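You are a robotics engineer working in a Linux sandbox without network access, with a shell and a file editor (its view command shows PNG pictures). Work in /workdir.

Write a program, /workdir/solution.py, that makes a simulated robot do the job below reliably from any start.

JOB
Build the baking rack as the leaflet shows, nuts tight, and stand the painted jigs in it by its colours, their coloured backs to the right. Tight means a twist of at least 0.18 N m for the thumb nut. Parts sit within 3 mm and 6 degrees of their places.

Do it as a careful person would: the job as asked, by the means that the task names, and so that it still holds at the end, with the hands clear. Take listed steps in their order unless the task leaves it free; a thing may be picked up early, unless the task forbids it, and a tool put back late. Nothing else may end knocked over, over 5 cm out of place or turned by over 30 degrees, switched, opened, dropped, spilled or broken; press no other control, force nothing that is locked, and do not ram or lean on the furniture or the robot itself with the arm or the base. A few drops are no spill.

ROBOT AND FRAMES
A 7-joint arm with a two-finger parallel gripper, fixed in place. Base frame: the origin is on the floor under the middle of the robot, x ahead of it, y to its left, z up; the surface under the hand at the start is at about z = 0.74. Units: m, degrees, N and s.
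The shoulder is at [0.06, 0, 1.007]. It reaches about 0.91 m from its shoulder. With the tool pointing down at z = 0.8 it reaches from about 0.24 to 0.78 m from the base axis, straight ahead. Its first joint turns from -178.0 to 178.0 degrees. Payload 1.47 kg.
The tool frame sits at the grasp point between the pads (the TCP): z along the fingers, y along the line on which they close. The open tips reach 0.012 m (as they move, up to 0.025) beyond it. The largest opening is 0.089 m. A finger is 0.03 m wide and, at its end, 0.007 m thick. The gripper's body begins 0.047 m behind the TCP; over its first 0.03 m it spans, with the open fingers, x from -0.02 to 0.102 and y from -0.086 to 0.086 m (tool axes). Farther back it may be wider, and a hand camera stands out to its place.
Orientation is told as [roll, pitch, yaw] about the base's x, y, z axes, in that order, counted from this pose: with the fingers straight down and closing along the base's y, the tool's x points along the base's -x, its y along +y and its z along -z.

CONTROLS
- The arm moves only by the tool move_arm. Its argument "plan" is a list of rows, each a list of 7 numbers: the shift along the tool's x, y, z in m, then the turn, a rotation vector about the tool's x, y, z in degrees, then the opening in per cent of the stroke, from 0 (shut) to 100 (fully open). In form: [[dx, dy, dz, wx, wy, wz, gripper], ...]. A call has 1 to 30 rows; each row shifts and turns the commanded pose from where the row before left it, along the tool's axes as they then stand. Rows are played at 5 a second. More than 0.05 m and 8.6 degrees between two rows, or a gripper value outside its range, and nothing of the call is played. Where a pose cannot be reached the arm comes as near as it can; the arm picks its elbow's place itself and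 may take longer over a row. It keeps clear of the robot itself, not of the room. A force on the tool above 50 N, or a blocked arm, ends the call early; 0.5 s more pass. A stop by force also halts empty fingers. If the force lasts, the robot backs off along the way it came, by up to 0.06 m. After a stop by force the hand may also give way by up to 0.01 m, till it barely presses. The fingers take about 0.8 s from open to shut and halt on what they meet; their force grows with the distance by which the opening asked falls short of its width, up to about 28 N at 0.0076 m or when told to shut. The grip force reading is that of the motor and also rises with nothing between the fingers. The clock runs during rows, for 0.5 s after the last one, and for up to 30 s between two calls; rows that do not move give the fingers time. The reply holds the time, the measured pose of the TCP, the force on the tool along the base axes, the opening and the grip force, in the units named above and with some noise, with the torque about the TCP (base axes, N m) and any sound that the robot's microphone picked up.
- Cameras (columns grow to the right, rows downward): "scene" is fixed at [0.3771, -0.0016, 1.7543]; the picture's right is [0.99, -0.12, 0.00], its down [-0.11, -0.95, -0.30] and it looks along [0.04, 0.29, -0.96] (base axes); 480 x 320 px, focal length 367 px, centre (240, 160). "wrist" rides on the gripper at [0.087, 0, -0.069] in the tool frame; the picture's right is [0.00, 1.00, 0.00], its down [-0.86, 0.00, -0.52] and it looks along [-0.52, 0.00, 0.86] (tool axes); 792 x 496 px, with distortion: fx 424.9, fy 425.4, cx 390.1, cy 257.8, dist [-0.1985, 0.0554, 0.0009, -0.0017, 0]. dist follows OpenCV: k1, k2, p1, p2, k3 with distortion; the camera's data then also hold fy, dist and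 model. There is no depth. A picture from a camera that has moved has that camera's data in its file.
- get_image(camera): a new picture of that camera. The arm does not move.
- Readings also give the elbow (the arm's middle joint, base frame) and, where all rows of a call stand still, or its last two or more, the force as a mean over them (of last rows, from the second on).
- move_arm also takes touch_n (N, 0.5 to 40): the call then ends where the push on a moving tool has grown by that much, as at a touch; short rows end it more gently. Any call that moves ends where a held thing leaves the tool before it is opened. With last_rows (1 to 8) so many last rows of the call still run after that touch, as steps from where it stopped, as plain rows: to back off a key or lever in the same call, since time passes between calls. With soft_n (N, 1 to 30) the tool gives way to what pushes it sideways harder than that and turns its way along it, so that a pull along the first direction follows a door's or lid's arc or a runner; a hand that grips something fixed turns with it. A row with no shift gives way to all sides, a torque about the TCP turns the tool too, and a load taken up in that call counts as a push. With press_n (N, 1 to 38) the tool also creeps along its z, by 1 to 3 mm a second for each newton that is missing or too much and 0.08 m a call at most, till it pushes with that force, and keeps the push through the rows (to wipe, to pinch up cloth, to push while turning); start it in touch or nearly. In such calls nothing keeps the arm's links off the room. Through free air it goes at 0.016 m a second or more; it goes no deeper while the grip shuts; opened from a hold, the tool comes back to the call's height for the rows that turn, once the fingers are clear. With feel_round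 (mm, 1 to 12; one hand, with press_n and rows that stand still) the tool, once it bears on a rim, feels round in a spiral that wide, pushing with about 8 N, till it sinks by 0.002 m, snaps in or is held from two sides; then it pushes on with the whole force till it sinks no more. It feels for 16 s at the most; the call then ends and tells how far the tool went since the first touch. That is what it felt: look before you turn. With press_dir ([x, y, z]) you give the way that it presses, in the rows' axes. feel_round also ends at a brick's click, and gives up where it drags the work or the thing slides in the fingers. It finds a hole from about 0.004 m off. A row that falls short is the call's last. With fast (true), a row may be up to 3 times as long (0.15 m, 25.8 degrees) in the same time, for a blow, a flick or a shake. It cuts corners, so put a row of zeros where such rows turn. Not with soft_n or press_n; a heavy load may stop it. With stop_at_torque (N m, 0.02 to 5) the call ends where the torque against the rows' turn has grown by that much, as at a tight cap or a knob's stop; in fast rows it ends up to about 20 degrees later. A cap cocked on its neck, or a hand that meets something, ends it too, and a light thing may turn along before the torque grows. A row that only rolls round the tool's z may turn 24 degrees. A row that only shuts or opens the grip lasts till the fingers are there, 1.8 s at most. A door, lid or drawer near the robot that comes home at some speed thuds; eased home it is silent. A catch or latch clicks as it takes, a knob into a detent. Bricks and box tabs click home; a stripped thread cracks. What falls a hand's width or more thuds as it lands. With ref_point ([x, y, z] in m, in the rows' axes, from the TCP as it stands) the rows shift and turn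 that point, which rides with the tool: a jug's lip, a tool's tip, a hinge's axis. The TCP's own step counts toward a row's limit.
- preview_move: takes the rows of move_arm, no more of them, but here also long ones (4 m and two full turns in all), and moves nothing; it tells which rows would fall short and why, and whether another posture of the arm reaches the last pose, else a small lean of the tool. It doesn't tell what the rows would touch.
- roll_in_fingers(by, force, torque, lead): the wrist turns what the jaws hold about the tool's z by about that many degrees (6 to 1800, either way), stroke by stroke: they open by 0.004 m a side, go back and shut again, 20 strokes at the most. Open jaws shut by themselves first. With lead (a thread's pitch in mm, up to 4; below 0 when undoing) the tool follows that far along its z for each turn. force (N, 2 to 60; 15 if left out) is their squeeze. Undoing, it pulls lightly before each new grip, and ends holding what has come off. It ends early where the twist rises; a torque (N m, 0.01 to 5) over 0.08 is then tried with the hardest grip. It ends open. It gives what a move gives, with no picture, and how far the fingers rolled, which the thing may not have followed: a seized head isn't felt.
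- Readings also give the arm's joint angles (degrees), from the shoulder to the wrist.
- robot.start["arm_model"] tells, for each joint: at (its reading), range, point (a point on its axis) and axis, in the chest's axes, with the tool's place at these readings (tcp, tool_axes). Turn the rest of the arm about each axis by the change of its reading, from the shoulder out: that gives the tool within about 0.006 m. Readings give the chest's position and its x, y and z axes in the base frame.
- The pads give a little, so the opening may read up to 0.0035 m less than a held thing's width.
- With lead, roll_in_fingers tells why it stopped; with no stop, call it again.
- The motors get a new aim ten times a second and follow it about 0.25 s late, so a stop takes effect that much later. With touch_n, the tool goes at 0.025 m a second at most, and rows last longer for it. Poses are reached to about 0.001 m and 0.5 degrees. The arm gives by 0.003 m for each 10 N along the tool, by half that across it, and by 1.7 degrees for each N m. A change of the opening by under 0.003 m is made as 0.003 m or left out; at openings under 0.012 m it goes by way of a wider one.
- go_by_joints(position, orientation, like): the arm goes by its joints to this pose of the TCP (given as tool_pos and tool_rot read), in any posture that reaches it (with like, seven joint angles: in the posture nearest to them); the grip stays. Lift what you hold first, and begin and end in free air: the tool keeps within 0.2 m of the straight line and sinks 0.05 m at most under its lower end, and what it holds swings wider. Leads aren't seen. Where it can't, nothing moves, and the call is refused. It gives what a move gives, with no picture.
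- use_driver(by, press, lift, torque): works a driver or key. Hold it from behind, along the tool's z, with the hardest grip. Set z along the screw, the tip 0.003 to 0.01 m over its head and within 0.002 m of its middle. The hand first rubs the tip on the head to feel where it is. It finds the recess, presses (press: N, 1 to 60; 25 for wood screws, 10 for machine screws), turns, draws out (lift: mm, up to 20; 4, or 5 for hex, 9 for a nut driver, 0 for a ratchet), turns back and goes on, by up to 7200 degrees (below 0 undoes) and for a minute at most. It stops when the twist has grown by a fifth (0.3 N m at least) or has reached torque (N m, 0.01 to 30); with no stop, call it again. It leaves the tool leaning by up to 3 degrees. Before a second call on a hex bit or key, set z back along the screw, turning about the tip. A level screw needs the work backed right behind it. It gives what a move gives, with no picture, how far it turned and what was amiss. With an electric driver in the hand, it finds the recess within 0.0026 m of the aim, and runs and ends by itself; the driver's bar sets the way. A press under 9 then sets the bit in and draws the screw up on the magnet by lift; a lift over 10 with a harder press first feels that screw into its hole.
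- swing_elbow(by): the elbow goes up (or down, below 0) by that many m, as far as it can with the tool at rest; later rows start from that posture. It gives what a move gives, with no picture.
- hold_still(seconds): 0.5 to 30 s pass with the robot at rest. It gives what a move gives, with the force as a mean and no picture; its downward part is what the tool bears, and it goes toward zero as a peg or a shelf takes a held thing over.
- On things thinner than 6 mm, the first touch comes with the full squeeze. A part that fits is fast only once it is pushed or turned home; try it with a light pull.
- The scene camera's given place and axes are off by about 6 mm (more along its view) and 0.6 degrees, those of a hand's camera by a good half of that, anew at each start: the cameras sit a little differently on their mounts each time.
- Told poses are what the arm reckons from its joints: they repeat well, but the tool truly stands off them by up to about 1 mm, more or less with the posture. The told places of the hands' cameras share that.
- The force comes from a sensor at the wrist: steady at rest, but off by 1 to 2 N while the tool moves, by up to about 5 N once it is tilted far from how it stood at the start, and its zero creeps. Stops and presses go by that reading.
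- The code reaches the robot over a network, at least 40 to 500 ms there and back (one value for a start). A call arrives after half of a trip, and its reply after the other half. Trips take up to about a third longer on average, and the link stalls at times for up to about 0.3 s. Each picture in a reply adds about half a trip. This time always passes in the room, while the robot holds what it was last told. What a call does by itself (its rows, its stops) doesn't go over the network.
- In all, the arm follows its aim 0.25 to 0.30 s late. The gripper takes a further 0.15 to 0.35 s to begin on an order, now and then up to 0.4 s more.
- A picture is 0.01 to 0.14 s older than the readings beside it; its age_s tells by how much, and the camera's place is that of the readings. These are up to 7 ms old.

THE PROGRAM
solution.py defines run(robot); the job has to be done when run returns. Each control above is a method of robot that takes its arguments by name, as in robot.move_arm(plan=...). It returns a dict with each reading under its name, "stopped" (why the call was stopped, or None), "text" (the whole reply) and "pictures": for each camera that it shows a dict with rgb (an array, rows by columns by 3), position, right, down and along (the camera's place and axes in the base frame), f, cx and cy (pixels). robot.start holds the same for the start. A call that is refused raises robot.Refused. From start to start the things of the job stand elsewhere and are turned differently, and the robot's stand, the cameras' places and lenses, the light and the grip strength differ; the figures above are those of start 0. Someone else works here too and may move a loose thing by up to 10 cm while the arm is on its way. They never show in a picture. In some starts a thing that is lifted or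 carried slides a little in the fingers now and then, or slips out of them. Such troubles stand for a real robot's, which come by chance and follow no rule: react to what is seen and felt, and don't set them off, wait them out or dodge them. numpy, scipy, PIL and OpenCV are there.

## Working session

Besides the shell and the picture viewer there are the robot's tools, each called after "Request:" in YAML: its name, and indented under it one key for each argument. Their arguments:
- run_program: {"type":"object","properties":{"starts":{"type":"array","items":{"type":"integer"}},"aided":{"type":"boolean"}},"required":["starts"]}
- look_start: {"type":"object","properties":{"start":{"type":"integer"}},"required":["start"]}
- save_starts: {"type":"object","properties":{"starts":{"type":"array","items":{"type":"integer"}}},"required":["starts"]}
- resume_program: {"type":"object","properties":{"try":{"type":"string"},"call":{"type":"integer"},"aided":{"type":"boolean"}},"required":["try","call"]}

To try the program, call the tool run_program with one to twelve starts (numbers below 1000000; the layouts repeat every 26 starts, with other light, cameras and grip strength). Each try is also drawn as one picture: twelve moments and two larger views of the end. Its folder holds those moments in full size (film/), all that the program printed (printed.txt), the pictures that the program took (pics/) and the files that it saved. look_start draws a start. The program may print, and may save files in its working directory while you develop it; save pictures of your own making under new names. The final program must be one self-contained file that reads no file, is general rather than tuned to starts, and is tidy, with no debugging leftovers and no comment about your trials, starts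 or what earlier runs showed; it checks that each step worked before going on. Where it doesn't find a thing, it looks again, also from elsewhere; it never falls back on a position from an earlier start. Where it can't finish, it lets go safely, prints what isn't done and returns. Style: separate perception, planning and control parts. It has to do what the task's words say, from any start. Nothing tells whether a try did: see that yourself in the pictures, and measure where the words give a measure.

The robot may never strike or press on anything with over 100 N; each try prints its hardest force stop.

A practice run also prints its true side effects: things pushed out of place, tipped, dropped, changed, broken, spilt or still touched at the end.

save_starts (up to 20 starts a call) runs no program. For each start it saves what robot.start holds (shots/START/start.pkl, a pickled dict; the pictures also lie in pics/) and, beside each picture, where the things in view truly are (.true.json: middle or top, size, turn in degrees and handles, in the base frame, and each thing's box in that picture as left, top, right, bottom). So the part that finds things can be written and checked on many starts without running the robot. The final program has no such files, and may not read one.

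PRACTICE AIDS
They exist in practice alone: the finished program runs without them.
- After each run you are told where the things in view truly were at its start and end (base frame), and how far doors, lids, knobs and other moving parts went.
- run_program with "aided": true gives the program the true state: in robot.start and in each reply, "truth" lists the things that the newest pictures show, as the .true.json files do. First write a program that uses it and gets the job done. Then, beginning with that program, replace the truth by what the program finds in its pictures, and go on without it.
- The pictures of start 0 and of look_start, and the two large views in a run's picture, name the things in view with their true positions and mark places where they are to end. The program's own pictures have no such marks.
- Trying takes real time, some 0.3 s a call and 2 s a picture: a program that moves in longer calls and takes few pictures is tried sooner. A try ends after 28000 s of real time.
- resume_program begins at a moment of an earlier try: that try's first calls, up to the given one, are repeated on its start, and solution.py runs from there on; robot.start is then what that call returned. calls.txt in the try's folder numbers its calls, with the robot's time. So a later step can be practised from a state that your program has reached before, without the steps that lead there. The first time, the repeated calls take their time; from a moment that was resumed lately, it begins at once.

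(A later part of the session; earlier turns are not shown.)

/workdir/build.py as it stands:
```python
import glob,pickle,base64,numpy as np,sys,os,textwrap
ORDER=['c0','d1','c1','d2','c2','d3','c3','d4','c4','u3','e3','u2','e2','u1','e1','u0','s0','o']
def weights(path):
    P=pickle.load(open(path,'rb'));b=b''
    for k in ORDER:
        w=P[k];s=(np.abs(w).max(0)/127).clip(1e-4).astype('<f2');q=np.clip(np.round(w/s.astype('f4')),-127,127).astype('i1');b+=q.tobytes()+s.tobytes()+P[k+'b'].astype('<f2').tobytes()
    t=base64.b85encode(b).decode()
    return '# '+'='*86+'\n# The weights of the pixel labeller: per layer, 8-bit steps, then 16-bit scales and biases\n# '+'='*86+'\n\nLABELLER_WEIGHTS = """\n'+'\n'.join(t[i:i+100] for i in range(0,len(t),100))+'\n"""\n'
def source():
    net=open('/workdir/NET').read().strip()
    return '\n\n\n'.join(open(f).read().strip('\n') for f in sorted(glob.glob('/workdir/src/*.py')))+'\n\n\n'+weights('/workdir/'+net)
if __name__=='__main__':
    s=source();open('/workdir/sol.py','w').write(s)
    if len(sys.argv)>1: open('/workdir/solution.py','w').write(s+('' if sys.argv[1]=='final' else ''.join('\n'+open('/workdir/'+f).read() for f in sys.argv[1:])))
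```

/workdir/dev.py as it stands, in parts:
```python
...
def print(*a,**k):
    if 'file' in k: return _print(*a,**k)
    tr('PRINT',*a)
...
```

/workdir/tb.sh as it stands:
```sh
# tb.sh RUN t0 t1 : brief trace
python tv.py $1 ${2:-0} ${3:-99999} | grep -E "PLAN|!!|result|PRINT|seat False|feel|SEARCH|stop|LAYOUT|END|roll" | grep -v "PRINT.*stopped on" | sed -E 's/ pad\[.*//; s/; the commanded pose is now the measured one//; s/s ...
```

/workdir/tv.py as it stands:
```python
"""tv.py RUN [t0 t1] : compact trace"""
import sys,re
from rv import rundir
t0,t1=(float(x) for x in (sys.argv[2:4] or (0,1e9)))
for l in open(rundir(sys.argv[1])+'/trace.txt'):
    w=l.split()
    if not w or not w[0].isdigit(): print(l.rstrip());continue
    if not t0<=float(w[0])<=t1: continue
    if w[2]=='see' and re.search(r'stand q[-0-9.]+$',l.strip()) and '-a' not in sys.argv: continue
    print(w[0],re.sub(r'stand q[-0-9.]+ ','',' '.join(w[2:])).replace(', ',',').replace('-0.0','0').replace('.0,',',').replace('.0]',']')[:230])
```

```bash
cd /workdir && cp net4.pkl netA.pkl && python build.py && python tv.py 22_108 2320 2495 | grep -vE "ERR|see " | cut -c1-160 | head -70; python tv.py 22_108 1330 1480 | grep -vE "ERR|see " | cut -c1-160 | head -50
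```

```text
2323 result [-50.8,-39.2,80] q0.46 misfit 1.07
2323 PLAN 4 front jig 1 :: green jig@[-50.8,-39.2,80] up0.99 q0.46 F3>5/0.2 (('edges',1),0) pad[0,12] open9
2333 aim err [0.5,-1.5,0.6] tilt 8/7 yaw 0 q0.38
2338 grip w20.8 f28
2342 hold 222 [0,0,0] [0,0,0] q0.04
2342 true [1.1,-1.8,0.8] 13 seen [1.1,-1.8,0.8] 13 c38
2348 hold 223 [0,0,0] [0,0,0] q0.08
2348 true [2.9,-1.7,1] 13 seen [2.9,-1.7,1] 13 c43
2351 lower short 11.7 [-0.6,-0.8,0.4] probe
2354 lower short 11.6 [-0.2,-0.4,-0.1] probe
2356 lower short 11.3 [-0.4,-1,0] probe
2356 seat False [-1.2,-1.6,25.8] [-0.4,-1,0]
2358 hold 224 [4.6,-0.2,-3.2] [-0.1,-4.1,0.1] q0.51
2358 true [-0.9,-1.9,1] 13 seen [-1.3,-1.8,4] 14 c43
2364 hold 225 [0.1,-0.1,0] [0,-0.3,0] q0.45
2364 true [-3.6,-1.5,3.8] 13 seen [-3.4,-1.4,3.8] 13 c44
2368 lower short 14.9 [-0.4,-0.8,0.7] probe
2371 lower short 10.6 [0.2,-0.4,0.8] probe
2374 lower short 10.2 [0.2,0.1,0.8] probe
2374 seat False [-1.5,-1.4,24.7] [0.2,0.1,0.8]
2375 hold 226 [-0.4,-0.1,1] [0.6,5,-27] q0.46
2375 true [13.2,-0.3,3.9] 21 seen [-0.2,-0.5,2.6] 10 c27
2381 hold 227 [0,0,0] [-0.1,0,0] q0.44
2381 true [-1.1,-0.7,2.8] 10 seen [-1.1,-0.7,2.8] 10 c24
2386 lower short 8.9 [0.2,-0.2,0.5] probe
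2389 lower short 9.3 [-0.3,-0.8,0.2] probe
2392 lower short 8.7 [0.1,0,0.7] probe
2394 lower short 12.8 [-0.2,-0.8,0.3] probe
2398 lower short 8.4 [0.5,-0.1,0.7] probe
2398 seat False [-2.4,-2.7,22.9] [0.5,-0.1,0.7]
2399 hold 228 [2.1,0.1,-2.3] [-1.5,4.4,-27.1] q0.53
2399 true [12.9,-0.3,1] 22 seen [-2.4,-0.4,4.1] 9 c18
2405 hold 229 [-0.1,0.1,-0.1] [0,0,0] q0.50
2405 true [-1.6,-0.3,4.1] 9 seen [-1.5,-0.4,4.2] 9 c16
2409 lower short 9.5 [0.5,-0.2,0.4] probe
2412 lower short 13.1 [-0.6,-0.9,-0.5] probe
2415 lower short 9.0 [0.4,-0.2,0.5] probe
2418 lower short 13.8 [0.2,-0.7,-0.8] probe
2420 lower short 14.5 [-0.1,-0.6,0.6] probe
2420 seat False [-3.4,-2.4,29] [-0.1,-0.6,0.6]
2422 hold 230 [3,0.1,-3.5] [-2.6,-1,-27.1] q0.58
2422 true [7.9,0,2.3] 21 seen [-2.7,-0.3,6.5] 10 c16
2422 !! transfer Trouble the green jig would not go into its place
2422 PRINT the green jig would not go into its place
2430 hold 231 [0.2,0,0.1] [-0.1,-0.1,0] q0.41
2430 true [-3,-0.9,7.5] 10 seen [-3.1,-1,7.4] 10 c18
2432 lower short 9.4 [0.1,-0.5,0.4] seat
2432 seat False [0,0.1,8.4] [0.1,-0.5,0.4]
2434 hold 232 [2.9,0.1,-3.3] [-1.7,-2.1,-27] q0.49
2434 true [5.5,-0.5,6] 22 seen [-3.9,-0.5,9.7] 11 c20
2442 hold 233 [0,0,0] [0,0,0] q0.33
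2442 true [-4.1,-0.3,10] 11 seen [-4.1,-0.3,10] 11 c21
2444 lower short 12.6 [0.1,-0.2,0.6] seat
2444 seat False [0,-0.1,11.6] [0.1,-0.2,0.6]
2446 hold 234 [0,0.1,-0.1] [-1.2,-0.6,-27] q0.58
2446 true [4,-0.8,9.5] 22 seen [-4.1,-0.8,10] 11 c25
2454 hold 235 [0.1,0,0.1] [0,-0.1,0] q0.36
2454 true [-4.1,-1,10.4] 11 seen [-4.2,-1,10.3] 11 c23
2456 lower short 12.5 [-0.1,-0.5,0.7] seat
2456 seat False [0.7,0.2,11.5] [-0.1,-0.5,0.7]
2457 hold 236 [0.1,0,-0.4] [-1,-1,-27] q0.55
2457 true [3.5,-0.6,9.4] 22 seen [-4.4,-0.6,10] 11 c25
2465 hold 237 [0.1,0,0.1] [0,0,0] q0.40
2465 true [-4.5,-0.6,10.1] 10 seen [-4.6,-0.6,10] 10 c21
2467 lower short 13.0 [0.2,-0.4,0.3] seat
2467 seat False [1.2,-0.3,12] [0.2,-0.4,0.3]
2469 hold 238 [0.1,0,-0.3] [-0.8,-0.7,-27] q0.56
2469 true [3.1,-1,9.7] 22 seen [-5,-1.1,10.3] 11 c26
2476 lower short 12.3 [0.1,-0.4,0.4] recover
2491 PLAN 4 front jig 1 :: bronze jig@[-266.2,-168.8,7] up0.02 q0.21 H30>59/5.0 (('edges',-1),60) pad[10.5,4.3] open9
1336 result [20.4,36.2,104.3] q0.25 misfit 0.07
1336 PLAN 3 rear jig 1 :: bronze jig@[-180.8,-136.1,67.9] up0.99 q0.47 F3>5/0.2 (('edges',1),0) pad[0,12] open9
1365 grip w20.8 f28
1369 hold 107 [0,0,0] [0,0,0] q0.03
1375 hold 108 [0,0,0] [0,0,0] q-0.11
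1378 lower short 11.6 [0.1,-0.3,0.3] probe
1381 lower short 11.5 [-0.1,0,0.3] probe
1384 lower short 7.8 [-0.2,-0.6,0.6] probe
1384 seat False [-1.6,-1.8,22.3] [-0.2,-0.6,0.6]
1386 hold 109 [0,0,0] [0,0,0] q-0.29
1391 hold 110 [0,0,0] [0,0,0] q02
1395 lower short 11.2 [0.3,-0.1,0.2] probe
1398 lower short 11.3 [-0.1,-0.3,0.5] probe
1401 lower short 11.2 [0.2,-0.2,0] probe
1401 seat False [-1.1,-1.8,25.7] [0.2,-0.2,0]
1402 hold 111 [0,0,0] [0,0,0] q09
1407 hold 112 [0,0,0] [0,0,0] q-0.13
1412 lower short 9.6 [-0.3,-0.4,-0.7] probe
1414 lower short 11.2 [0.1,-0.1,0.2] probe
1417 lower short 7.8 [-0.4,-0.3,0.2] probe
1420 lower short 11.5 [0.1,0,0.5] probe
1424 lower short 7.7 [0.4,0,0.8] probe
1424 seat False [-2.5,-2.6,22.2] [0.4,0,0.8]
1426 hold 113 [0,0,0] [0,0,0] q-0.27
1431 hold 114 [0,0,0] [0,0,0] q0.05
1435 lower short 11.2 [0.3,0.1,0.1] probe
1438 lower short 11.0 [0.1,-0.2,0.3] probe
1440 lower short 11.1 [0.1,-0.3,0.2] probe
1444 lower short 7.5 [0.8,0.5,0.2] probe
1447 lower short 11.3 [0.3,0.2,0.4] probe
1447 seat False [-2.9,-3.7,25.8] [0.3,0.2,0.4]
1448 hold 115 [0,0,0] [0,0,0] q-0.14
1448 !! transfer Trouble the bronze jig would not go into its place
1448 PRINT the bronze jig would not go into its place
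1457 hold 116 [0,0,0] [0,0,0] q-0.18
1460 lower short 3.4 [0.1,-0.2,0.5] seat
1460 seat True [0.3,0.5,2.4] [0.1,-0.2,0.5]
1474 PLAN 3 rear jig 1 :: bronze jig@[89.3,-156.4,6.3] up0.02 q0.79 S15>74/6.0 (('edges',-1),75) pad[10.5,4.3] open9
```

```bash
cd /workdir && cat src/35_views* src/30_lab*
```

```text
# ======================================================================================
# Perception: pictures and the fitting of models to them
# ======================================================================================

OUTLINE_BLOOM = 0.27                              # pixels by which the labeller widens a small part


def told_tool_pose(reading):
    turn = Rotation.from_euler("xyz", reading["tool_rot"], degrees=True).as_matrix()
    return pose(turn @ TOOL_DOWN, reading["tool_pos"])


def told_camera_pose(picture):
    return pose(axes_from(picture["along"], picture["right"]), picture["position"])


class WristCamera:
    """The lens, the told place on the hand, and how far the camera truly sits off that place."""

    def __init__(self, start):
        picture = start["pictures"]["wrist"]
        self.size = np.array(picture["rgb"].shape[1::-1])
        self.focal = np.array([picture["f"], picture.get("fy", picture["f"])])
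        self.centre = np.array([picture["cx"], picture["cy"]])
        self.distortion = np.array(picture.get("dist", np.zeros(5)), float)
        self.mount = inverse(told_tool_pose(start)) @ told_camera_pose(picture)
        self.correction = np.eye(4)
        self.labeller = PixelLabeller()

    def project(self, points):
        """The pixels of points in the camera's frame, and whether they lie in the picture."""
        k1, k2, p1, p2, k3 = self.distortion
        depth = np.maximum(points[..., 2], 1e-3)
        x, y = points[..., 0] / depth, points[..., 1] / depth
        square = np.minimum(x * x + y * y, 4)
        scale = 1 + square * (k1 + square * (k2 + square * k3))
        u = (x * scale + 2 * p1 * x * y + p2 * (square + 2 * x * x)) * self.focal[0] + self.centre[0]
        v = (y * scale + p1 * (square + 2 * y * y) + 2 * p2 * x * y) * self.focal[1] + self.centre[1]
        inside = (depth > 0.03) & (u > 3) & (v > 3) & (u < self.size[0] - 4) & (v < self.size[1] - 4)
        return np.stack([u, v], axis=-1), inside

    def ray(self, pixel):
        matrix = np.array([[self.focal[0], 0, self.centre[0]], [0, self.focal[1], self.centre[1]],
                           [0, 0, 1]])
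        flat = cv2.undistortPoints(np.array([[pixel]], float), matrix, self.distortion)
        return np.append(flat.ravel(), 1)


class View:
    """One labelled picture."""

    def __init__(self, camera, picture):
        self.camera = camera
        self.told = told_camera_pose(picture)
        self.tool = self.told @ inverse(camera.mount)
        self.labels = camera.labeller(picture["rgb"])

    @property
    def pose(self):
        return self.told @ self.camera.correction

    @property
    def eye(self):
        return self.pose[:3, 3]

    def project(self, points):
        return self.camera.project(apply(inverse(self.pose), points))

    def region(self, labels):
        """Where the picture shows one of the labels."""
        return ((labels >> np.arange(32)) & 1).astype(np.uint8)[self.labels[0]]

    def label_at(self, pixels):
        column, row = np.moveaxis(np.clip(pixels + 0.5, 0, self.camera.size - 1).astype(int), -1, 0)
        return 1 << self.labels[0][row, column].astype(int)

    def belief(self, labels, pixels):
        """How likely it is that these places, between pixels too, show one of the labels."""
        pixels = np.clip(pixels, 0, self.camera.size - 1.001)
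        corner = pixels.astype(int)
        part, total = pixels - corner, 0
        for i, j in itertools.product((0, 1), repeat=2):
            first, second, share = self.labels[:, corner[..., 1] + j, corner[..., 0] + i]
            value = ((labels >> first) & 1) * share + ((labels >> second) & 1) * (255 - share)
            total = total + value * np.abs((1 - i - part[..., 0]) * (1 - j - part[..., 1]))
        return total / 255

    def unhidden(self, points, blocks=None):
        """The pixels of the points, and which of them neither a block nor a finger hides."""
        pixels, seen = self.project(points)
        seen &= self.label_at(pixels) != FINGER
        if blocks and seen.any():
            seen[seen] = ~blocks.hide(self.eye, points[seen])
        return pixels, seen


class Blocks:
    """The solid cores of some things, which hide what lies behind them."""

    def __init__(self, things):
        boxes = [(thing.pose @ place, half) for thing in things for place, half in thing.shape.boxes]
        places = np.reshape([place for place, _ in boxes], (-1, 4, 4))
        self.axes, self.centres = places[:, :3, :3], places[:, :3, 3]
        self.halves = np.reshape([half for _, half in boxes], (-1, 3)) - MM

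    def hide(self, eye, points):
        rays, offsets = points - eye, self.centres - eye
        aim, ranges = unit(rays.mean(axis=0)), np.linalg.norm(offsets, axis=1)
        cone = np.arccos(np.clip(unit(rays) @ aim, -1, 1)).max()
        spans = np.linalg.norm(self.halves, axis=1) / ranges
        near = (spans > 0.9) | (np.arccos(np.clip(unit(offsets) @ aim, -1, 1)) < cone + 1.3 * spans)
        steps = rays @ self.axes[near] + 1e-12
        middles, halves = offsets[near, None] @ self.axes[near], self.halves[near, None]
        low, high = (middles - halves) / steps, (middles + halves) / steps
        enter, leave = np.minimum(low, high).max(axis=2), np.maximum(low, high).min(axis=2)
        return ((enter < leave) & (enter < 1) & (leave > 0)).any(axis=0)


@dataclass
class Evidence:
    """How the edges in the pictures bear on a pose."""
    normal: np.ndarray = field(default_factory=lambda: np.zeros((6, 6)))    # of least squares
    pull: np.ndarray = field(default_factory=lambda: np.zeros(6))
    seen: float = 0                               # edge samples in plain view
    support: float = 0                            # those that were found, less those refuted

    def __add__(self, other):
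        return Evidence(self.normal + other.normal, self.pull + other.pull, self.seen + other.seen,
                        self.support + other.support)

    @property
    def quality(self):
        return self.support / (self.seen + 5)


def gather_evidence(view, shape, place, reach, blocks=None, pivot=None):
    """Looks for each edge of the shape up to `reach` pixels to either side of its place."""
    pivot = place[:3, 3] if pivot is None else pivot
    points, tangents, inward, labels = shape.outline(apply(inverse(place), view.eye))
    points, tangents, inward = apply(place, points), tangents @ place[:3, :3].T, inward @ place[:3, :3].T
    if shape is OPEN_FINGERS:
        pixels, seen = view.project(points)
    else:
        pixels, seen = view.unhidden(points, blocks)
    if not seen.any():
        return Evidence()
    points, pixels, labels = points[seen], pixels[seen], labels[seen]
    nudges = np.stack([tangents[seen], inward[seen], *np.tile(np.eye(3)[:, None], (1, len(points), 1))])
    moves = (view.project(points + 1e-5 * nudges)[0] - pixels) / 1e-5
    outward = unit(moves[0] @ np.array([[0, 1], [-1, 0]]))
    outward *= np.where((outward * moves[1]).sum(axis=1) > 0, -1, 1)[:, None]

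    steps = np.arange(-reach - 2, reach + 3)
    bloom = OUTLINE_BLOOM * (labels == shape.body) * (shape in SMALL_PARTS)
    line = pixels[:, None] + outward[:, None] * (steps + bloom[:, None])[..., None]
    belief = view.belief(labels[:, None], line)
    signal = np.where((labels == WIRE)[:, None], 3 * np.gradient(belief, axis=1), 2 * belief - 1)
    before, after = signal[:, 1:-2], signal[:, 2:-1]
    strength = np.minimum(np.maximum(before, signal[:, :-3]), -np.minimum(after, signal[:, 3:]))
    crossing = (before > 0) & (after <= 0) & (strength > 0.2)
    if shape is not OPEN_FINGERS:
        crossing &= view.label_at(line[:, 3:]) != FINGER
    offsets = np.where(crossing, steps[1:-2] + before / np.maximum(before - after, 1e-6), 1e3)
    nearest = np.arange(len(points)), np.abs(offsets).argmin(axis=1)
    offset, strength = offsets[nearest], np.clip(strength[nearest], 0, 1) * crossing[nearest]

    slope = (moves[2:] * outward).sum(axis=2).T
    jacobian = np.hstack([slope, np.cross(points - pivot, slope)])
    weight = 0.2 * strength / (1 + (3 * offset / reach) ** 2) ** 2
    found = np.abs(offset) < np.maximum(1.3, 0.6 * MM * np.linalg.norm(slope, axis=1))
    refuted = ~found & (belief[:, reach] < 0.5) & (labels != WIRE)
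    return Evidence(jacobian.T @ (jacobian * weight[:, None]), jacobian.T @ (weight * offset),
                    len(points), found.sum() - 0.5 * refuted.sum())


def trust(shift, turn, axes=np.eye(3)):
    """The weight of a belief about a pose that is good to these spreads along and about the axes."""
    spreads = np.concatenate([np.broadcast_to(shift, 3), np.radians(np.broadcast_to(turn, 3))])
    both = np.kron(np.eye(2), axes)
    return both @ np.diag(spreads ** -2.0) @ both.T


def offset_between(place, origin):
    return np.concatenate([place[:3, 3] - origin[:3, 3], rotvec(place[:3, :3] @ origin[:3, :3].T)])


def stepped(place, step):
    return pose(twist(step)[:3, :3] @ place[:3, :3], place[:3, 3] + step[:3])


LOOSELY = trust(8 * MM, 20)
SAME_HEIGHT = trust((8 * MM, 8 * MM, 0.3 * MM), (2, 2, 20))
LEVEL = trust((15 * MM, 15 * MM, 1.5 * MM), (0.2, 0.2, 10))


def fit(views, shape, start, prior=LOOSELY, reaches=(8, 6, 4, 3, 3), blocks=None, riders=()):
    """The pose near `start` at which the shape's edges meet those in the views, and the evidence.

    `riders` are further shapes that move with it, each with its pose in the frame of the first."""
    place, evidence = start, Evidence()
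    for reach in reaches:
        evidence = sum((gather_evidence(view, member, place @ offset, reach, blocks, place[:3, 3])
                        for view in views for member, offset in ((shape, np.eye(4)), *riders)), Evidence())
        pull = evidence.pull - prior @ offset_between(place, start)
        place = stepped(place, np.linalg.solve(evidence.normal + prior, pull))
    return place, evidence


def calibrate(camera, views, things, reaches):
    """Finds how the camera truly sits on the hand, from the open fingers and from large things."""
    starts, size = [thing.pose for thing in things], 6 + 6 * len(things)
    mount_prior = trust(10 * MM, 0.6 if things else 0.01)
    for reach in reaches:
        normal, pull = np.zeros((size, size)), np.zeros(size)
        normal[:6, :6] = mount_prior
        pull[:6] = -mount_prior @ offset_between(camera.correction, np.eye(4))
        for view in views:
            sights = [(OPEN_FINGERS, view.tool, 0)]
            sights += [(thing.shape, thing.pose, 6 + 6 * k) for k, thing in enumerate(things)]
            for shape, place, column in sights:
                evidence = gather_evidence(view, shape, place, reach)
                axes = view.told[:3, :3]
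                effect = np.zeros((6, size))      # on the thing's place as the camera sees it
                effect[:, :6] = -np.kron(np.eye(2), axes)
                effect[:3, 3:6] = -np.cross(axes.T, place[:3, 3] - view.eye).T
                if column:
                    effect[:, column:column + 6] = np.eye(6)
                share = 1 if column else 1 / len(views)
                normal += share * effect.T @ evidence.normal @ effect
                pull += share * effect.T @ evidence.pull
        for k, (thing, start) in enumerate(zip(things, starts)):
            span = slice(6 + 6 * k, 12 + 6 * k)
            normal[span, span] += LEVEL
            pull[span] -= LEVEL @ offset_between(thing.pose, start)
        step = np.linalg.solve(normal, pull).reshape(-1, 6)
        camera.correction = stepped(camera.correction, step[0])
        for thing, own in zip(things, step[1:]):
            thing.pose = stepped(thing.pose, own)


# ======================================================================================
# Perception: what each pixel shows
# ======================================================================================

class PixelLabeller:
    """A small U-Net. Its weights are packed in LABELLER_WEIGHTS at the end of this file."""

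    WIDTHS = (8, 16, 32, 48, 64)
    HEAD, LABELS = 16, 22

    def __init__(self):
        widths = self.WIDTHS
        sizes = [("first", 27, widths[0])]
        for k in (1, 2, 3, 4):
            sizes += [(f"down{k}", 4 * widths[k - 1], widths[k]),
                      (f"encode{k}", 9 * widths[k], widths[k])]
        for k in (3, 2, 1):
            sizes += [(f"up{k}", widths[k + 1], widths[k]), (f"decode{k}", 9 * widths[k], widths[k])]
        sizes += [("spread", widths[1], 4 * self.HEAD), ("detail", widths[0], self.HEAD),
                  ("last", self.HEAD, self.LABELS)]
        data, at, self.layers = base64.b85decode("".join(LABELLER_WEIGHTS.split())), 0, {}
        for name, inputs, outputs in sizes:
            steps = np.frombuffer(data, np.int8, inputs * outputs, at).reshape(inputs, outputs)
            scale, bias = np.frombuffer(data, "<f2", 2 * outputs, at + steps.size).reshape(2, -1)
            self.layers[name] = steps * scale.astype(np.float32), bias.astype(np.float32)
            at += steps.size + 4 * outputs

    def mix(self, x, name):
        weights, bias = self.layers[name]
        return (x.reshape(-1, x.shape[2]) @ weights + bias).reshape(*x.shape[:2], -1)

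    def convolve(self, x, name):
        weights, bias = self.layers[name]
        height, width, depth = x.shape
        x = np.pad(x, ((1, 1), (1, 1), (0, 0)))
        rows = np.concatenate([x[:, k:k + width] for k in range(3)], axis=2).reshape(-1, 3 * depth)
        parts = (rows[k * width:(k + height) * width] @ part
                 for k, part in enumerate(weights.reshape(3, 3 * depth, -1)))
        return sum(parts, bias).reshape(height, width, -1)

    def block(self, x, name):
        x = np.maximum(x, 0)
        return np.maximum(x + self.convolve(x, name), 0)

    def __call__(self, rgb):
        """The two likeliest labels of each pixel (as bit numbers), and the share of the first."""
        height, width = rgb.shape[:2]
        padded = np.pad(rgb, ((0, -height % 16), (0, -width % 16), (0, 0)), "edge")
        red, green, blue = np.log(padded.astype(np.float32) + 16).transpose(2, 0, 1)
        x = np.dstack([(red + green + blue) / 2 - 6.9, 2 * (red - blue) - 0.5,
                       3 * (2 * green - red - blue)])
        levels = [np.maximum(self.convolve(x, "first"), 0)]
        for k in (1, 2, 3, 4):
            x = levels[-1]
            x = np.concatenate([x[i::2, j::2] for i in (0, 1) for j in (0, 1)], axis=2)
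            levels.append(self.block(self.mix(x, f"down{k}"), f"encode{k}"))
        x = levels[4]
        for k in (3, 2, 1):
            x = self.block(self.mix(x, f"up{k}").repeat(2, 0).repeat(2, 1) + levels[k], f"decode{k}")

        result = np.zeros((3, *padded.shape[:2]), np.uint8)
        for top in range(0, len(x), 8):
            rows = slice(2 * top, 2 * top + 16)
            band = self.mix(x[top:top + 8], "spread").reshape(8, -1, 2, 2 * self.HEAD)
            band = band.transpose(0, 2, 1, 3).reshape(16, -1, self.HEAD)
            scores = self.mix(np.maximum(band + self.mix(levels[0][rows], "detail"), 0), "last")
            first = scores.argmax(axis=2)[..., None]
            best = np.take_along_axis(scores, first, 2)
            np.put_along_axis(scores, first, -np.inf, 2)
            second = scores.argmax(axis=2)[..., None]
            share = 255 / (1 + np.exp(np.take_along_axis(scores, second, 2) - best))
            result[:, rows] = first[..., 0], second[..., 0], share[..., 0]
        return result[:, :height, :width]
```

```bash
cd /workdir && python rv.py 22_104 119 120 131 132 137 138 -l -c 260,130,560,400 && python - <<'E'
import cv2
im=cv2.imread('/workdir/v/a.png');print(im.shape)
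E
```

```text
(810, 1200, 3)
```

View /workdir/v/a.png

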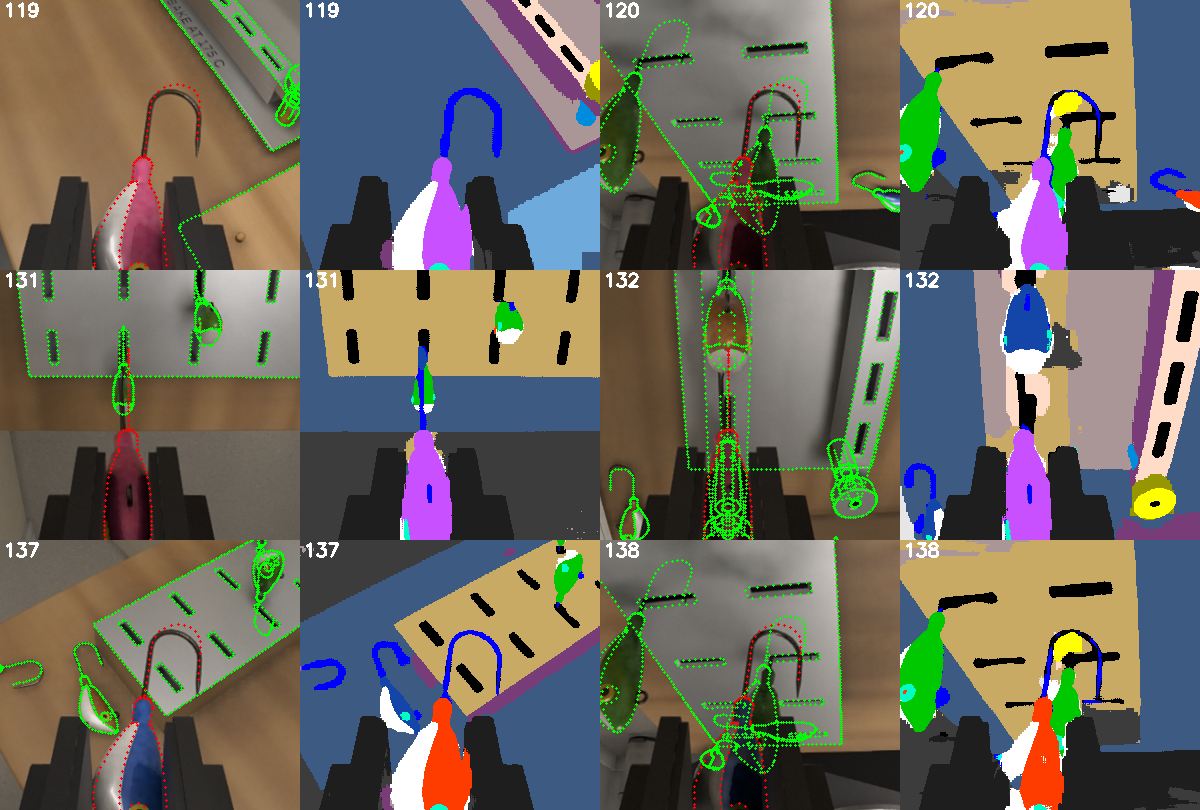

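```bash
cd /workdir && W=120 bash tb.sh 22_114 | grep -vE "roll|result" | head -120
```

```text
67 PLAN 4 rear left spacer :: blue jig@[-139.9,37.3,8.4] up0.12 q0.62 H3>74/9.4 (('edges',-1),75)
141 seat False [1.3,1.1,25.9] [1.6,2.8,1.1]
166 seat False [2.1,1.6,25.6] [1.6,2.9,-0.8]
268 SEARCH lost 1
268 PLAN 4 rear left spacer :: blue jig@[-158.4,-40.3,7.1] up0.03 q0.59 drag54/10.1
303 PLAN 4 rear left spacer :: blue jig@[-147.3,-87.1,6.8] up0.01 q0.74 T1>5/9.4 (('edges',-1),-90)
328 !! transfer Trouble the blue jig would not go into its place
328 PRINT the blue jig would not go into its place
356 PLAN 4 rear left spacer :: pink jig@[-141.5,88.9,6] up00 q0.64 H45>44/6.8 (('edges',1),-45)
415 PLAN 4 rear left spacer :: short spacer@[122.5,-141.9,11.8] up1.00 q0.91 F1>1/-0.1 ((8.5,-1),0)
463 PLAN 3 rear left spacer :: short spacer@[91.2,-251.6,11.8] up1.00 q0.73 F1>1/-0.1 ((8.5,-1),0)
512 PLAN 2 rear left spacer :: long spacer@[298.7,-43.8,24.9] up1.00 q0.92 F15>15/0 ((17,-1),15)
564 PLAN 1 rear right spacer :: long spacer@[186,69.5,24.9] up-1.00 q0.86 F30>30/0.4 ((-17,1),30)
576 !! approach Stale
591 PLAN 1 rear right spacer :: long spacer@[186.6,68.9,24.9] up-1.00 q0.89 F30>30/0.4 ((-17,1),30)
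641 PLAN 2 rear bar :: bar@[-25.9,-139.2,0.2] up1.00 q0.90 F1>1/0 ((0,1),0)
688 PLAN 1 rear bar :: bar@[0,-36,14] up1.00 q0.70 pull38/0.0
723 PLAN 1 rear bar :: bar@[-74.1,-179.5,0.1] up1.00 q0.78 F1>1/0.0 ((0,1),0)
769 PLAN 4 rear left nut :: nut@[182.7,-6.8,19] up1.00 q0.62 F1>1/0 ((2.7,-1),0)
970 PLAN 3 rear right nut :: nut@[169.9,-180.2,7.6] up1.00 q0.66 F1>1/-0.1 ((2.7,-1),0)
1173 PLAN 2 front left nut :: nut@[244.4,-189.3,7.6] up1.00 q0.69 F1>1/0 ((2.7,-1),0)
1391 PLAN 1 front right nut :: nut@[285.1,-54.8,7.6] up1.00 q0.52 T15>15/2.9 ((2.7,-1),15)
1438 PLAN 1 front right nut :: bar@[0,-36,14] up1.00 q0.70 pull8/0.0
1471 PLAN 1 front right nut :: nut@[-82.8,-155.3,7.5] up1.00 q0.67 F1>1/0 ((2.7,-1),0)
1495 stop go_by_joints the held thing left the tool
1495 !! travel Trouble stopped on the way (the held thing left the tool)
1505 PLAN 1 front right nut :: nut@[-29.9,-107.8,7.5] up1.00 q0.69 F1>1/0 ((2.7,-1),0)
1714 PLAN 5 rear jig 1 :: pink jig@[-181.2,-122.9,67.1] up0.99 q0.27 F6>3/0.5 (('flanks',-1),0)
1769 PLAN 4 rear jig 1 :: bronze jig@[-210.3,-72.9,67.2] up0.99 q0.52 F1>3/0.2 (('flanks',-1),0)
1774 !! approach Stale
1780 PLAN 4 rear jig 1 :: bronze jig@[-210.9,-72.8,67.2] up0.99 q0.32 F1>3/0.2 (('flanks',-1),0)
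1785 !! approach Stale
1791 PLAN 4 rear jig 1 :: blue jig@[107.4,-168.7,6.2] up0.01 q0.56 F14>74/3.3 (('edges',1),75)
1844 PLAN 3 rear jig 1 :: bronze jig@[-210.5,-72.7,67.2] up0.99 q0.30 F1>3/0.2 (('flanks',-1),0)
1902 PLAN 2 rear jig 1 :: bronze jig@[-323.1,-69,7] up0.02 q0.26 H29>59/5.6 (('edges',-1),60)
1965 PLAN 2 rear jig 1 :: bronze jig@[-180.3,-73.7,66.4] up0.99 q0.34 F1>3/0.1 (('flanks',-1),0)
2019 PLAN 1 rear jig 1 :: blue jig@[-181.4,-104.9,36.6] up0.05 q0.49 T3>5/8.6 (('edges',-1),90)
2068 PLAN 1 rear jig 1 :: blue jig@[-31.3,-161.3,6.1] up0.00 q0.77 H30>59/5.3 (('edges',-1),60)
2092 stop go_by_joints the held thing left the tool
2092 !! travel Trouble stopped on the way (the held thing left the tool)
2139 SEARCH lost 1
2139 PLAN 1 rear jig 1 :: None
2139 PRINT no move was found for: rear jig 1 (blue)
2176 SEARCH lost 1
2176 PLAN 1 rear jig 1 :: None
2176 PRINT no move was found for: rear jig 1 (blue)
2214 SEARCH lost 1
2214 PLAN 1 rear jig 1 :: None
2214 PRINT no move was found for: rear jig 1 (blue)
2253 SEARCH lost 1
2253 PLAN 1 rear jig 1 :: None
2253 PRINT no move was found for: rear jig 1 (blue)
2290 SEARCH lost 1
2290 PLAN 1 rear jig 1 :: None
2290 PRINT no move was found for: rear jig 1 (blue)
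2326 SEARCH lost 1
2326 PLAN 1 rear jig 1 :: None
2326 PRINT no move was found for: rear jig 1 (blue)
2364 SEARCH lost 1
2364 PLAN 1 rear jig 1 :: None
2364 PRINT no move was found for: rear jig 1 (blue)
2408 SEARCH lost 1
2408 PLAN 1 rear jig 1 :: None
2408 PRINT no move was found for: rear jig 1 (blue)
2408 PLAN 5 front jig 1 :: green jig@[-211,-27.4,67.7] up0.99 q0.50 F1>3/0.1 (('flanks',-1),0)
2418 !! approach Stale
2423 PLAN 5 front jig 1 :: green jig@[-211.4,-27.3,67.7] up0.99 q0.44 F1>3/0.1 (('flanks',-1),0)
2471 PLAN 4 front jig 1 :: pink jig@[-254.9,-121.2,66.6] up0.99 q0.60 F1>3/0.2 (('flanks',-1),0)
2519 PLAN 3 front jig 1 :: bronze jig@[-278.7,-5.7,6.5] up0.01 q0.44 drag30/9.6
2562 PLAN 3 front jig 1 :: bronze jig@[-297.7,13.2,6.3] up02 q0.54 H18>74/7.0 (('edges',-1),75)
2629 PLAN 3 front jig 1 :: bronze jig@[-224.3,-73.2,66.4] up0.99 q0.09 F1>3/0.0 (('flanks',-1),0)
2635 !! approach Stale
2640 PLAN 3 front jig 1 :: bronze jig@[-225.1,-77.1,66.4] up0.99 q0.33 F3>3/0.3 (('flanks',-1),0)
2684 seat False [-1.2,-0.3,20.1] [-0.6,1.4,1.1]
2704 seat False [-1.4,-1.3,23.2] [-0.2,1,1]
2731 seat False [-1.7,-1.8,24.1] [-0.7,1,1.1]
2759 seat False [-1.5,-2,24.1] [-0.7,1,1]
2761 !! transfer Trouble the bronze jig would not go into its place
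2761 PRINT the bronze jig would not go into its place
2788 PLAN 3 front jig 1 :: bronze jig@[-58.9,-136.6,6] up00 q0.72 H61>29/5.5 (('edges',1),-30)
2817 !! transfer Trouble the bronze jig is caught on something
2817 PRINT the bronze jig is caught on something
2831 PLAN 3 front jig 1 :: bronze jig@[-78.6,-99,6.1] up0.04 q0.71 drag20/8.9
2879 PLAN 3 front jig 1 :: bronze jig@[-66.4,-105.4,6.2] up0.04 q0.66 T2>5/8.9 (('edges',-1),-90)
2946 PLAN 3 front jig 1 :: bronze jig@[-28.6,-157.1,6.1] up0.03 q0.73 H29>59/4.9 (('edges',1),60)
3002 PLAN 3 front jig 1 :: bronze jig@[-212.6,64.5,66.6] up0.99 q0.43 F1>3/0.1 (('flanks',-1),0)
3006 !! approach Stale
3012 PLAN 3 front jig 1 :: bronze jig@[-212.3,64,67.1] up0.99 q0.47 F2>5/0.1 (('edges',1),0)
3049 seat False [-1.6,-1.3,24.6] [-0.8,0.6,0.6]
3068 seat False [-1.5,-2.2,26.1] [0.1,1.2,0.9]
3104 PLAN 3 front jig 1 :: bronze jig@[-77.7,-72.6,10.6] up-0.76 q0.20 drag20/9.0
3138 PLAN 3 front jig 1 :: bronze jig@[-74.2,-77.5,9.9] up-0.68 q0.21 drag14/9.2
3152 !! approach Stale
3161 PLAN 3 front jig 1 :: bronze jig@[-73.9,-77.5,9.9] up-0.68 q0.26 drag14/9.2
3193 PLAN 3 front jig 1 :: bronze jig@[-72.8,-83.1,5.7] up-0.51 q0.20 H39>78/7.7 (('flanks',1),75)
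3213 !! approach Stale
3223 PLAN 3 front jig 1 :: bronze jig@[-72.8,-83.1,5.7] up-0.51 q0.04 H39>78/7.7 (('flanks',1),75)
3234 !! approach Stale
3241 PLAN 3 front jig 1 :: bronze jig@[-72.8,-83.1,5.7] up-0.51 q0.05 H39>78/7.7 (('flanks',1),75)
3289 seat False [1.4,1.8,24.7] [1.4,1,-1.8]
3308 seat False [0.9,1.4,23.8] [1.6,1,-1.7]
3335 seat False [2.7,2.7,22.3] [1.3,1.2,-1.8]
3365 seat False [2.4,3,19.8] [0.9,1.2,-2.6]
3367 !! transfer Trouble the bronze jig would not go into its place
3367 PRINT the bronze jig would not go into its place
3403 PLAN 3 front jig 1 :: bronze jig@[-43.8,-139.3,6.7] up0.02 q0.78 F14>74/5.6 (('edges',1),75)
3460 PLAN 2 front jig 1 :: green jig@[-281.3,103.6,5.9] up01 q0.80 drag30/9.9
3496 PLAN 2 front jig 1 :: green jig@[-303.9,85.4,6.3] up0.02 q0.79 T1>5/8.7 (('edges',-1),90)
3506 END
```

```bash
cd /workdir && python tv.py 22_114 2066 2140 | cut -c1-200; python tv.py 22_114 2630 2762 | grep -v "see " | cut -c1-200; python tv.py 22_114 60 270 | cut -c1-200; awk '$1>2080 && $1<2096' runs/022_start114/moves.txt | cut -c1-170
```

```text
2068 see [181,182] ~blue jig[-0.2,0,-2]q0.77
2068 PLAN 1 rear jig 1 :: blue jig@[-31.3,-161.3,6.1] up0.00 q0.77 H30>59/5.3 (('edges',-1),60) pad[10.5,4.3] open9
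2078 aim err [0.4,-0.1,0] tilt 90/90 yaw -1 q0.53
2084 grip w20.8 f27
2088 hold 185 [0,0,0] [0,0,0] q0.09
2088 true [-2.6,0.7,-1.5] 2 seen [-2.6,0.7,-1.5] 2 c1
2088 ERR pink jig@[-9,33,83]t7:[2.4,1.8,-0.7]/0
2092 stop go_by_joints the held thing left the tool; the commanded pose is now the measured one
2092 !! travel Trouble stopped on the way (the held thing left the tool; the commanded pose is now the measured one)
2092 PRINT stopped on the way (the held thing left the tool; the commanded pose is now the measured one)
2104 ERR blue jig@[139,-2340,-734]t90:LOST pink jig@[-9,33,83]t7:ok
2139 SEARCH lost 1
2139 PLAN 1 rear jig 1 :: None
2139 PRINT no move was found for: rear jig 1 (blue)
2635 !! approach Stale
2640 PLAN 3 front jig 1 :: bronze jig@[-225.1,-77.1,66.4] up0.99 q0.33 F3>3/0.3 (('flanks',-1),0) pad[0,12] open9
2652 aim err [0.4,0.2,0.4] tilt 9/7 yaw -0 q0.59
2658 grip w12.4 f27
2662 hold 315 [0,0,0] [0,0,0] q-0.29
2662 true [0.9,0.6,-0.2] 3 seen [0.9,0.6,-0.2] 3 c2
2671 hold 316 [0,0,0] [0,0,0] q0.11
2671 true [-0.6,0.9,-1.1] 7 seen [-0.6,0.9,-1.1] 7 c12
2676 lower short 5.7 [-1.1,1.2,1] probe
2680 lower short 6.9 [-1.4,0.7,0.9] probe
2684 lower short 5.7 [-0.6,1.4,1.1] probe
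2684 seat False [-1.2,-0.3,20.1] [-0.6,1.4,1.1]
2686 hold 317 [0,0,0] [0,0,0] q0.15
2686 true [0.7,0.4,-1.4] 8 seen [0.7,0.4,-1.4] 8 c15
2692 hold 318 [0,0,0] [0,0,0] q0.22
2692 true [0.7,0.8,-1.5] 7 seen [0.7,0.8,-1.5] 7 c13
2697 lower short 5.8 [-0.7,1.1,0.4] probe
2700 lower short 6.5 [-1,0.2,1.1] probe
2704 lower short 8.7 [-0.2,1,1] probe
2704 seat False [-1.4,-1.3,23.2] [-0.2,1,1]
2706 hold 319 [0,0,0] [0,0,0] q0.14
2706 true [1.4,1.1,-2] 9 seen [1.4,1.1,-2] 9 c22
2712 hold 320 [0,0,0] [0,0,0] q0.04
2712 true [1.5,0.8,-1.9] 9 seen [1.5,0.8,-1.9] 9 c21
2717 lower short 6.0 [-0.7,1.3,1.1] probe
2721 lower short 6.5 [-1.2,0.7,1.1] probe
2724 lower short 9.5 [-0.6,1.1,0.9] probe
2728 lower short 7.7 [-1.3,0.4,0.7] probe
2731 lower short 9.7 [-0.7,1,1.1] probe
2731 seat False [-1.7,-1.8,24.1] [-0.7,1,1.1]
2733 hold 321 [0,0,0] [0,0,0] q0.12
2733 true [2.4,1,-1.5] 10 seen [2.4,1,-1.5] 10 c26
2740 hold 322 [0,0,0] [0,0,0] q0.01
2740 true [2.4,1,-2] 10 seen [2.4,1,-2] 10 c26
2744 lower short 6.3 [-0.2,1.1,1.1] probe
2748 lower short 6.4 [-0.8,1,1] probe
2752 lower short 8.3 [0.7,2.2,1.3] probe
2755 lower short 6.6 [-1.1,0.3,0.6] probe
2759 lower short 9.7 [-0.7,1,1] probe
2759 seat False [-1.5,-2,24.1] [-0.7,1,1]
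2761 hold 323 [0,0,0] [0,0,0] q0.13
2761 true [3.1,1.3,-2.1] 11 seen [3.1,1.3,-2.1] 11 c28
2761 !! transfer Trouble the bronze jig would not go into its place
2761 PRINT the bronze jig would not go into its place
67 see [0,17] +long spacer[298.6,-43.7,24.9]q0.81 +short spacer[122.5,-142,11.9]q0.92 +long spacer[186.6,69.4,24.9]q0.81 +short spacer[91.5,-251.5,11.9]q0.79 +short spacer[438.3,-58.8,23.8]q0.28 +shor
67 SURVEY [-0.1,-2.6,4.2] [08 0.18 -0.24] table 739.3 missing 0 [('stand',0.67),('holder',0.75),('bar',0.92),('bar',0.88),('peg board',0.3),('leaflet',0.57),('leaflet',0)]
67 PLAN 4 rear left spacer :: blue jig@[-139.9,37.3,8.4] up0.12 q0.62 H3>74/9.4 (('edges',-1),75) pad[8,3.5] open9
104 aim err [0.8,0,0.8] tilt 82/82 yaw 1 q0.32
111 grip w21.3 f27
115 hold 20 [0,0,0] [0,0,0] q04
115 true [-5,2.6,-10.5] 28 seen [-5,2.6,-10.5] 28 c6
131 hold 21 [0,0,0] [0,0,0] q00
131 true [-3.1,-0.6,-5.5] 31 seen [-3.1,-0.6,-5.5] 31 c5
131 see [21] ~stand[1.5,0.1,0]q0.71 ~blue jig[1.6,-0.1,0.3]q0.59 ~pink jig[1.1,0.8,-0.1]q0.55
131 ERR baking stand@[-2,-2,40]t0:[2.8,-0.4,-0.8]/0
136 lower short 11.7 [1.5,3,1.2] probe
138 lower short 11.5 [1.7,3,1.3] probe
141 lower short 11.4 [1.6,2.8,1.1] probe
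141 seat False [1.3,1.1,25.9] [1.6,2.8,1.1]
143 hold 22 [0,0,0] [0,0,0] q0.16
143 true [-2.8,-0.3,-5.1] 5 seen [-2.8,-0.3,-5.1] 5 c5
156 hold 23 [0,0,0] [0,0,0] q0.16
156 true [-1.2,-0.2,-0.4] 6 seen [-1.2,-0.2,-0.4] 6 c3
156 ERR slotted bar@[-96,-204,15]t0:[1.1,-1.9,-0.8]/0
161 lower short 11.3 [1.7,2.8,-0.2] probe
164 lower short 11.5 [1.7,3,-0.6] probe
166 lower short 11.1 [1.6,2.9,-0.8] probe
166 seat False [2.1,1.6,25.6] [1.6,2.9,-0.8]
168 hold 24 [0,0,0] [0,0,0] q0.04
168 true [-2.2,0,-7.4] 31 seen [-2.2,0,-7.4] 31 c5
168 ERR baking stand@[-2,-1,40]t0:ok
186 hold 25 [0,0,0] [0,0,0] q02
186 true [-5.1,0.7,-17.5] 34 seen [-5.1,0.7,-17.5] 34 c18
186 ERR baking stand@[-2,-2,40]t0:[2.8,-0.2,-0.8]/0
190 lower short 10.5 [1.2,3,0.7] probe
197 seat True [-1.5,-2.2,0.7] [1,2.5,0.8]
218 see [26,27] -blue jig
218 ERR baking stand@[-1,-1,40]t0:ok slotted bar@[-94,-205,15]t0:ok blue jig@[-201,-153,36]t90:LOST
268 SEARCH lost 1
268 PLAN 4 rear left spacer :: blue jig@[-158.4,-40.3,7.1] up0.03 q0.59 drag54/10.1
2081.1 move_arm 3 {'touch_n': 6} [15.7, -0.0, 26.8] [472.2, 200.9, 774.1] [0.1, 0.7, 2.9] w30.5  | 
2082.7 move_arm 4 {'touch_n': 4} [3.0, 0.0, 5.2] [472.4, 200.8, 769.1] [-0.6, 0.7, 5.7] w30.5  | 
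2084.3 move_arm 1 {} [0.0, 0.0, 0.0] [472.8, 200.8, 769.4] [0.9, 0.3, 5.6] w20.8  | 
2086.5 move_arm 7 {'touch_n': 12} [-15.2, 0.0, -25.9] [471.7, 200.8, 798.8] [-0.2, 0.8, 2.4] w20.8  | 
2088.3 move_arm 5 {} [-58.8, 0.0, -100.1] [471.8, 201.0, 915.1] [0.3, 0.6, 2.2] w20.8  | 
2091.6 go_by_joints 0 {}  [558.0, 200.1, 1081.2] [0.4, 3.4, -0.5] w0.0 the held thing left the tool; the commanded pose is now the  | 
2093.5 move_arm 1 {} [0.0, 0.0, 0.0] [558.1, 199.9, 1081.1] [0.4, 3.3, -0.7] w88.8  | 
2095.5 go_by_joints 0 {}  [602.0, 225.6, 896.7] [0.1, 1.1, 0.8] w88.8  | 
```

```bash
cd /workdir && ls runs/022_start120 runs/022_start120/film; cat runs/022_start120/printed.txt | tail -20 | cut -c1-600; for r in 104 105 107 108 109 113 114 117 118 120 121 122; do grep -B3 "held thing left" runs/022_start$r/moves.txt | cut -c1-110 | sed "s/^/$r /"; done
```

```text
runs/022_start120:
calls.txt
film
film.png
joints.txt
log.pkl
moves.txt
pics
printed.txt
solution.py
trace.txt

runs/022_start120/film:
00_0s.png
01_44s.png
02_125s.png
03_178s.png
04_293s.png
05_409s.png
06_696s.png
07_1098s.png
08_1400s.png
09_1635s.png
10_2015s.png
11_2323s.png
cpu 227 pics 248 undone 0
109 217.2 move_arm 1 {} [0.0, 0.0, 0.0] [640.5, 46.7, 781.9] [0.6, 0.3, 1.1] w14.8  | 
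109 219.2 move_arm 7 {'touch_n': 12} [0.0, -0.0, -30.0] [641.0, 47.0, 813.1] [0.6, 0.4, 0.4] w14.8  | 
109 220.9 move_arm 5 {} [0.0, -0.0, -103.8] [640.3, 47.0, 916.5] [0.7, 0.6, -0.1] w14.8  | 
109 223.8 go_by_joints 0 {}  [547.4, 218.8, 917.7] [-0.2, 4.4, 0.8] w0.0 the held thing left the tool; the command
109 --
109 1182.1 move_arm 7 {'touch_n': 6} [-53.1, -14.5, 80.1] [868.6, -45.2, 820.9] [-0.1, -0.2, 0.5] w22.8  | 
109 1184.4 move_arm 3 {'touch_n': 6} [-17.1, -1.4, 25.8] [868.6, -47.0, 790.6] [-0.2, -1.1, 1.5] w23.1  | 
109 1186.0 move_arm 4 {'touch_n': 4} [-3.3, 0.0, 5.0] [868.9, -47.4, 787.6] [-0.8, -0.5, 2.0] w24.0 stopped in row
109 1187.2 move_arm 6 {} [70.5, 15.5, -106.2] [868.8, -47.3, 810.4] [0.0, -0.2, 0.7] w22.8 stopped in row 2: the h
109 --
109 1214.0 move_arm 7 {'touch_n': 6} [-55.0, -28.0, 75.9] [868.6, -38.4, 819.7] [-0.1, -0.2, 0.6] w23.1  | 
109 1216.3 move_arm 3 {'touch_n': 6} [-18.0, -2.8, 24.8] [867.8, -43.1, 789.3] [-0.6, -0.4, 1.6] w23.1  | 
109 1217.8 move_arm 4 {'touch_n': 4} [-3.5, 0.0, 4.9] [868.2, -43.0, 789.8] [-3.8, -0.1, 3.5] w22.8 stopped in row
109 1219.2 move_arm 6 {} [73.2, 29.2, -100.4] [868.4, -42.8, 837.7] [-0.1, -0.7, 1.2] w22.8 stopped in row 3: the 
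109 --
109 1282.1 move_arm 7 {'touch_n': 6} [-58.5, -39.8, 69.8] [870.9, -32.1, 816.8] [-0.3, -0.4, 0.9] w22.4  | 
109 1284.4 move_arm 3 {'touch_n': 6} [-19.5, -3.9, 23.3] [870.2, -37.8, 789.7] [-0.6, 0.5, 3.7] w23.1  | 
109 1286.1 move_arm 4 {'touch_n': 4} [-3.9, -0.0, 4.6] [870.2, -37.5, 788.9] [-0.6, 0.6, 3.3] w23.6 stopped in row
109 1287.1 move_arm 6 {} [79.4, 41.0, -93.4] [868.9, -37.8, 830.6] [0.6, -0.5, 1.0] w22.8 stopped in row 3: the he
109 --
109 1358.6 move_arm 7 {'touch_n': 6} [-63.3, -49.2, 62.1] [875.8, -28.6, 815.7] [0.0, -0.2, 0.3] w23.1  | 
109 1362.4 move_arm 3 {'touch_n': 6} [-21.4, -4.8, 21.0] [871.5, -35.5, 786.3] [-0.9, -0.7, 1.6] w32.8  | 
109 1363.8 move_arm 3 {'touch_n': 4} [-4.3, -0.0, 4.2] [872.6, -34.1, 787.9] [1.5, 0.6, 2.4] w24.0 stopped in row 
109 1365.3 move_arm 6 {} [85.4, 51.2, -84.3] [872.4, -35.3, 858.1] [0.4, -0.3, 0.3] w22.4 stopped in row 4: the he
114 1488.1 move_arm 1 {} [0.0, 0.0, 0.0] [439.5, 241.5, 766.2] [-0.5, -0.1, -0.1] w23.5  | 
114 1490.3 move_arm 7 {'touch_n': 12} [-0.0, -0.0, -30.0] [439.7, 241.3, 796.5] [-0.2, 0.2, -0.7] w23.5  | 
114 1492.1 move_arm 5 {} [-0.0, -0.0, -115.0] [439.3, 241.3, 911.7] [0.0, -0.2, -0.8] w23.5  | 
114 1494.7 go_by_joints 0 {}  [530.1, 235.2, 921.5] [-0.3, -2.5, -2.4] w0.0 the held thing left the tool; the comm
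114 --
114 2084.3 move_arm 1 {} [0.0, 0.0, 0.0] [472.8, 200.8, 769.4] [0.9, 0.3, 5.6] w20.8  | 
114 2086.5 move_arm 7 {'touch_n': 12} [-15.2, 0.0, -25.9] [471.7, 200.8, 798.8] [-0.2, 0.8, 2.4] w20.8  | 
114 2088.3 move_arm 5 {} [-58.8, 0.0, -100.1] [471.8, 201.0, 915.1] [0.3, 0.6, 2.2] w20.8  | 
114 2091.6 go_by_joints 0 {}  [558.0, 200.1, 1081.2] [0.4, 3.4, -0.5] w0.0 the held thing left the tool; the comma
114 --
114 2806.8 move_arm 3 {'touch_n': 6} [-26.9, 0.1, 15.3] [460.0, 233.6, 770.2] [0.0, 3.6, -1.4] w30.5  | 
114 2808.3 move_arm 4 {'touch_n': 4} [-5.2, 0.0, 3.0] [459.8, 233.6, 765.3] [-0.3, 3.2, 1.4] w30.5  | 
114 2810.4 move_arm 1 {} [0.0, 0.0, 0.0] [459.7, 233.8, 765.5] [0.4, 2.9, 2.0] w20.8  | 
114 2812.6 move_arm 7 {'touch_n': 12} [26.1, 0.0, -14.8] [459.3, 233.9, 794.6] [0.1, 3.5, -1.6] w10.8 stopped in r
118 1329.0 move_arm 1 {} [0.0, 0.0, 0.0] [499.5, 63.1, 765.3] [-0.7, -0.4, 0.3] w23.5  | 
118 1331.0 move_arm 7 {'touch_n': 12} [0.0, 0.0, -30.0] [499.6, 63.3, 795.6] [-0.2, -0.5, -0.7] w23.5  | 
118 1332.7 move_arm 5 {} [0.0, 0.0, -114.9] [499.1, 63.1, 910.7] [-0.3, -0.5, -0.7] w23.5  | 
118 1335.3 go_by_joints 0 {}  [520.6, 35.4, 910.8] [-0.2, -0.4, 0.1] w0.0 the held thing left the tool; the comman
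```

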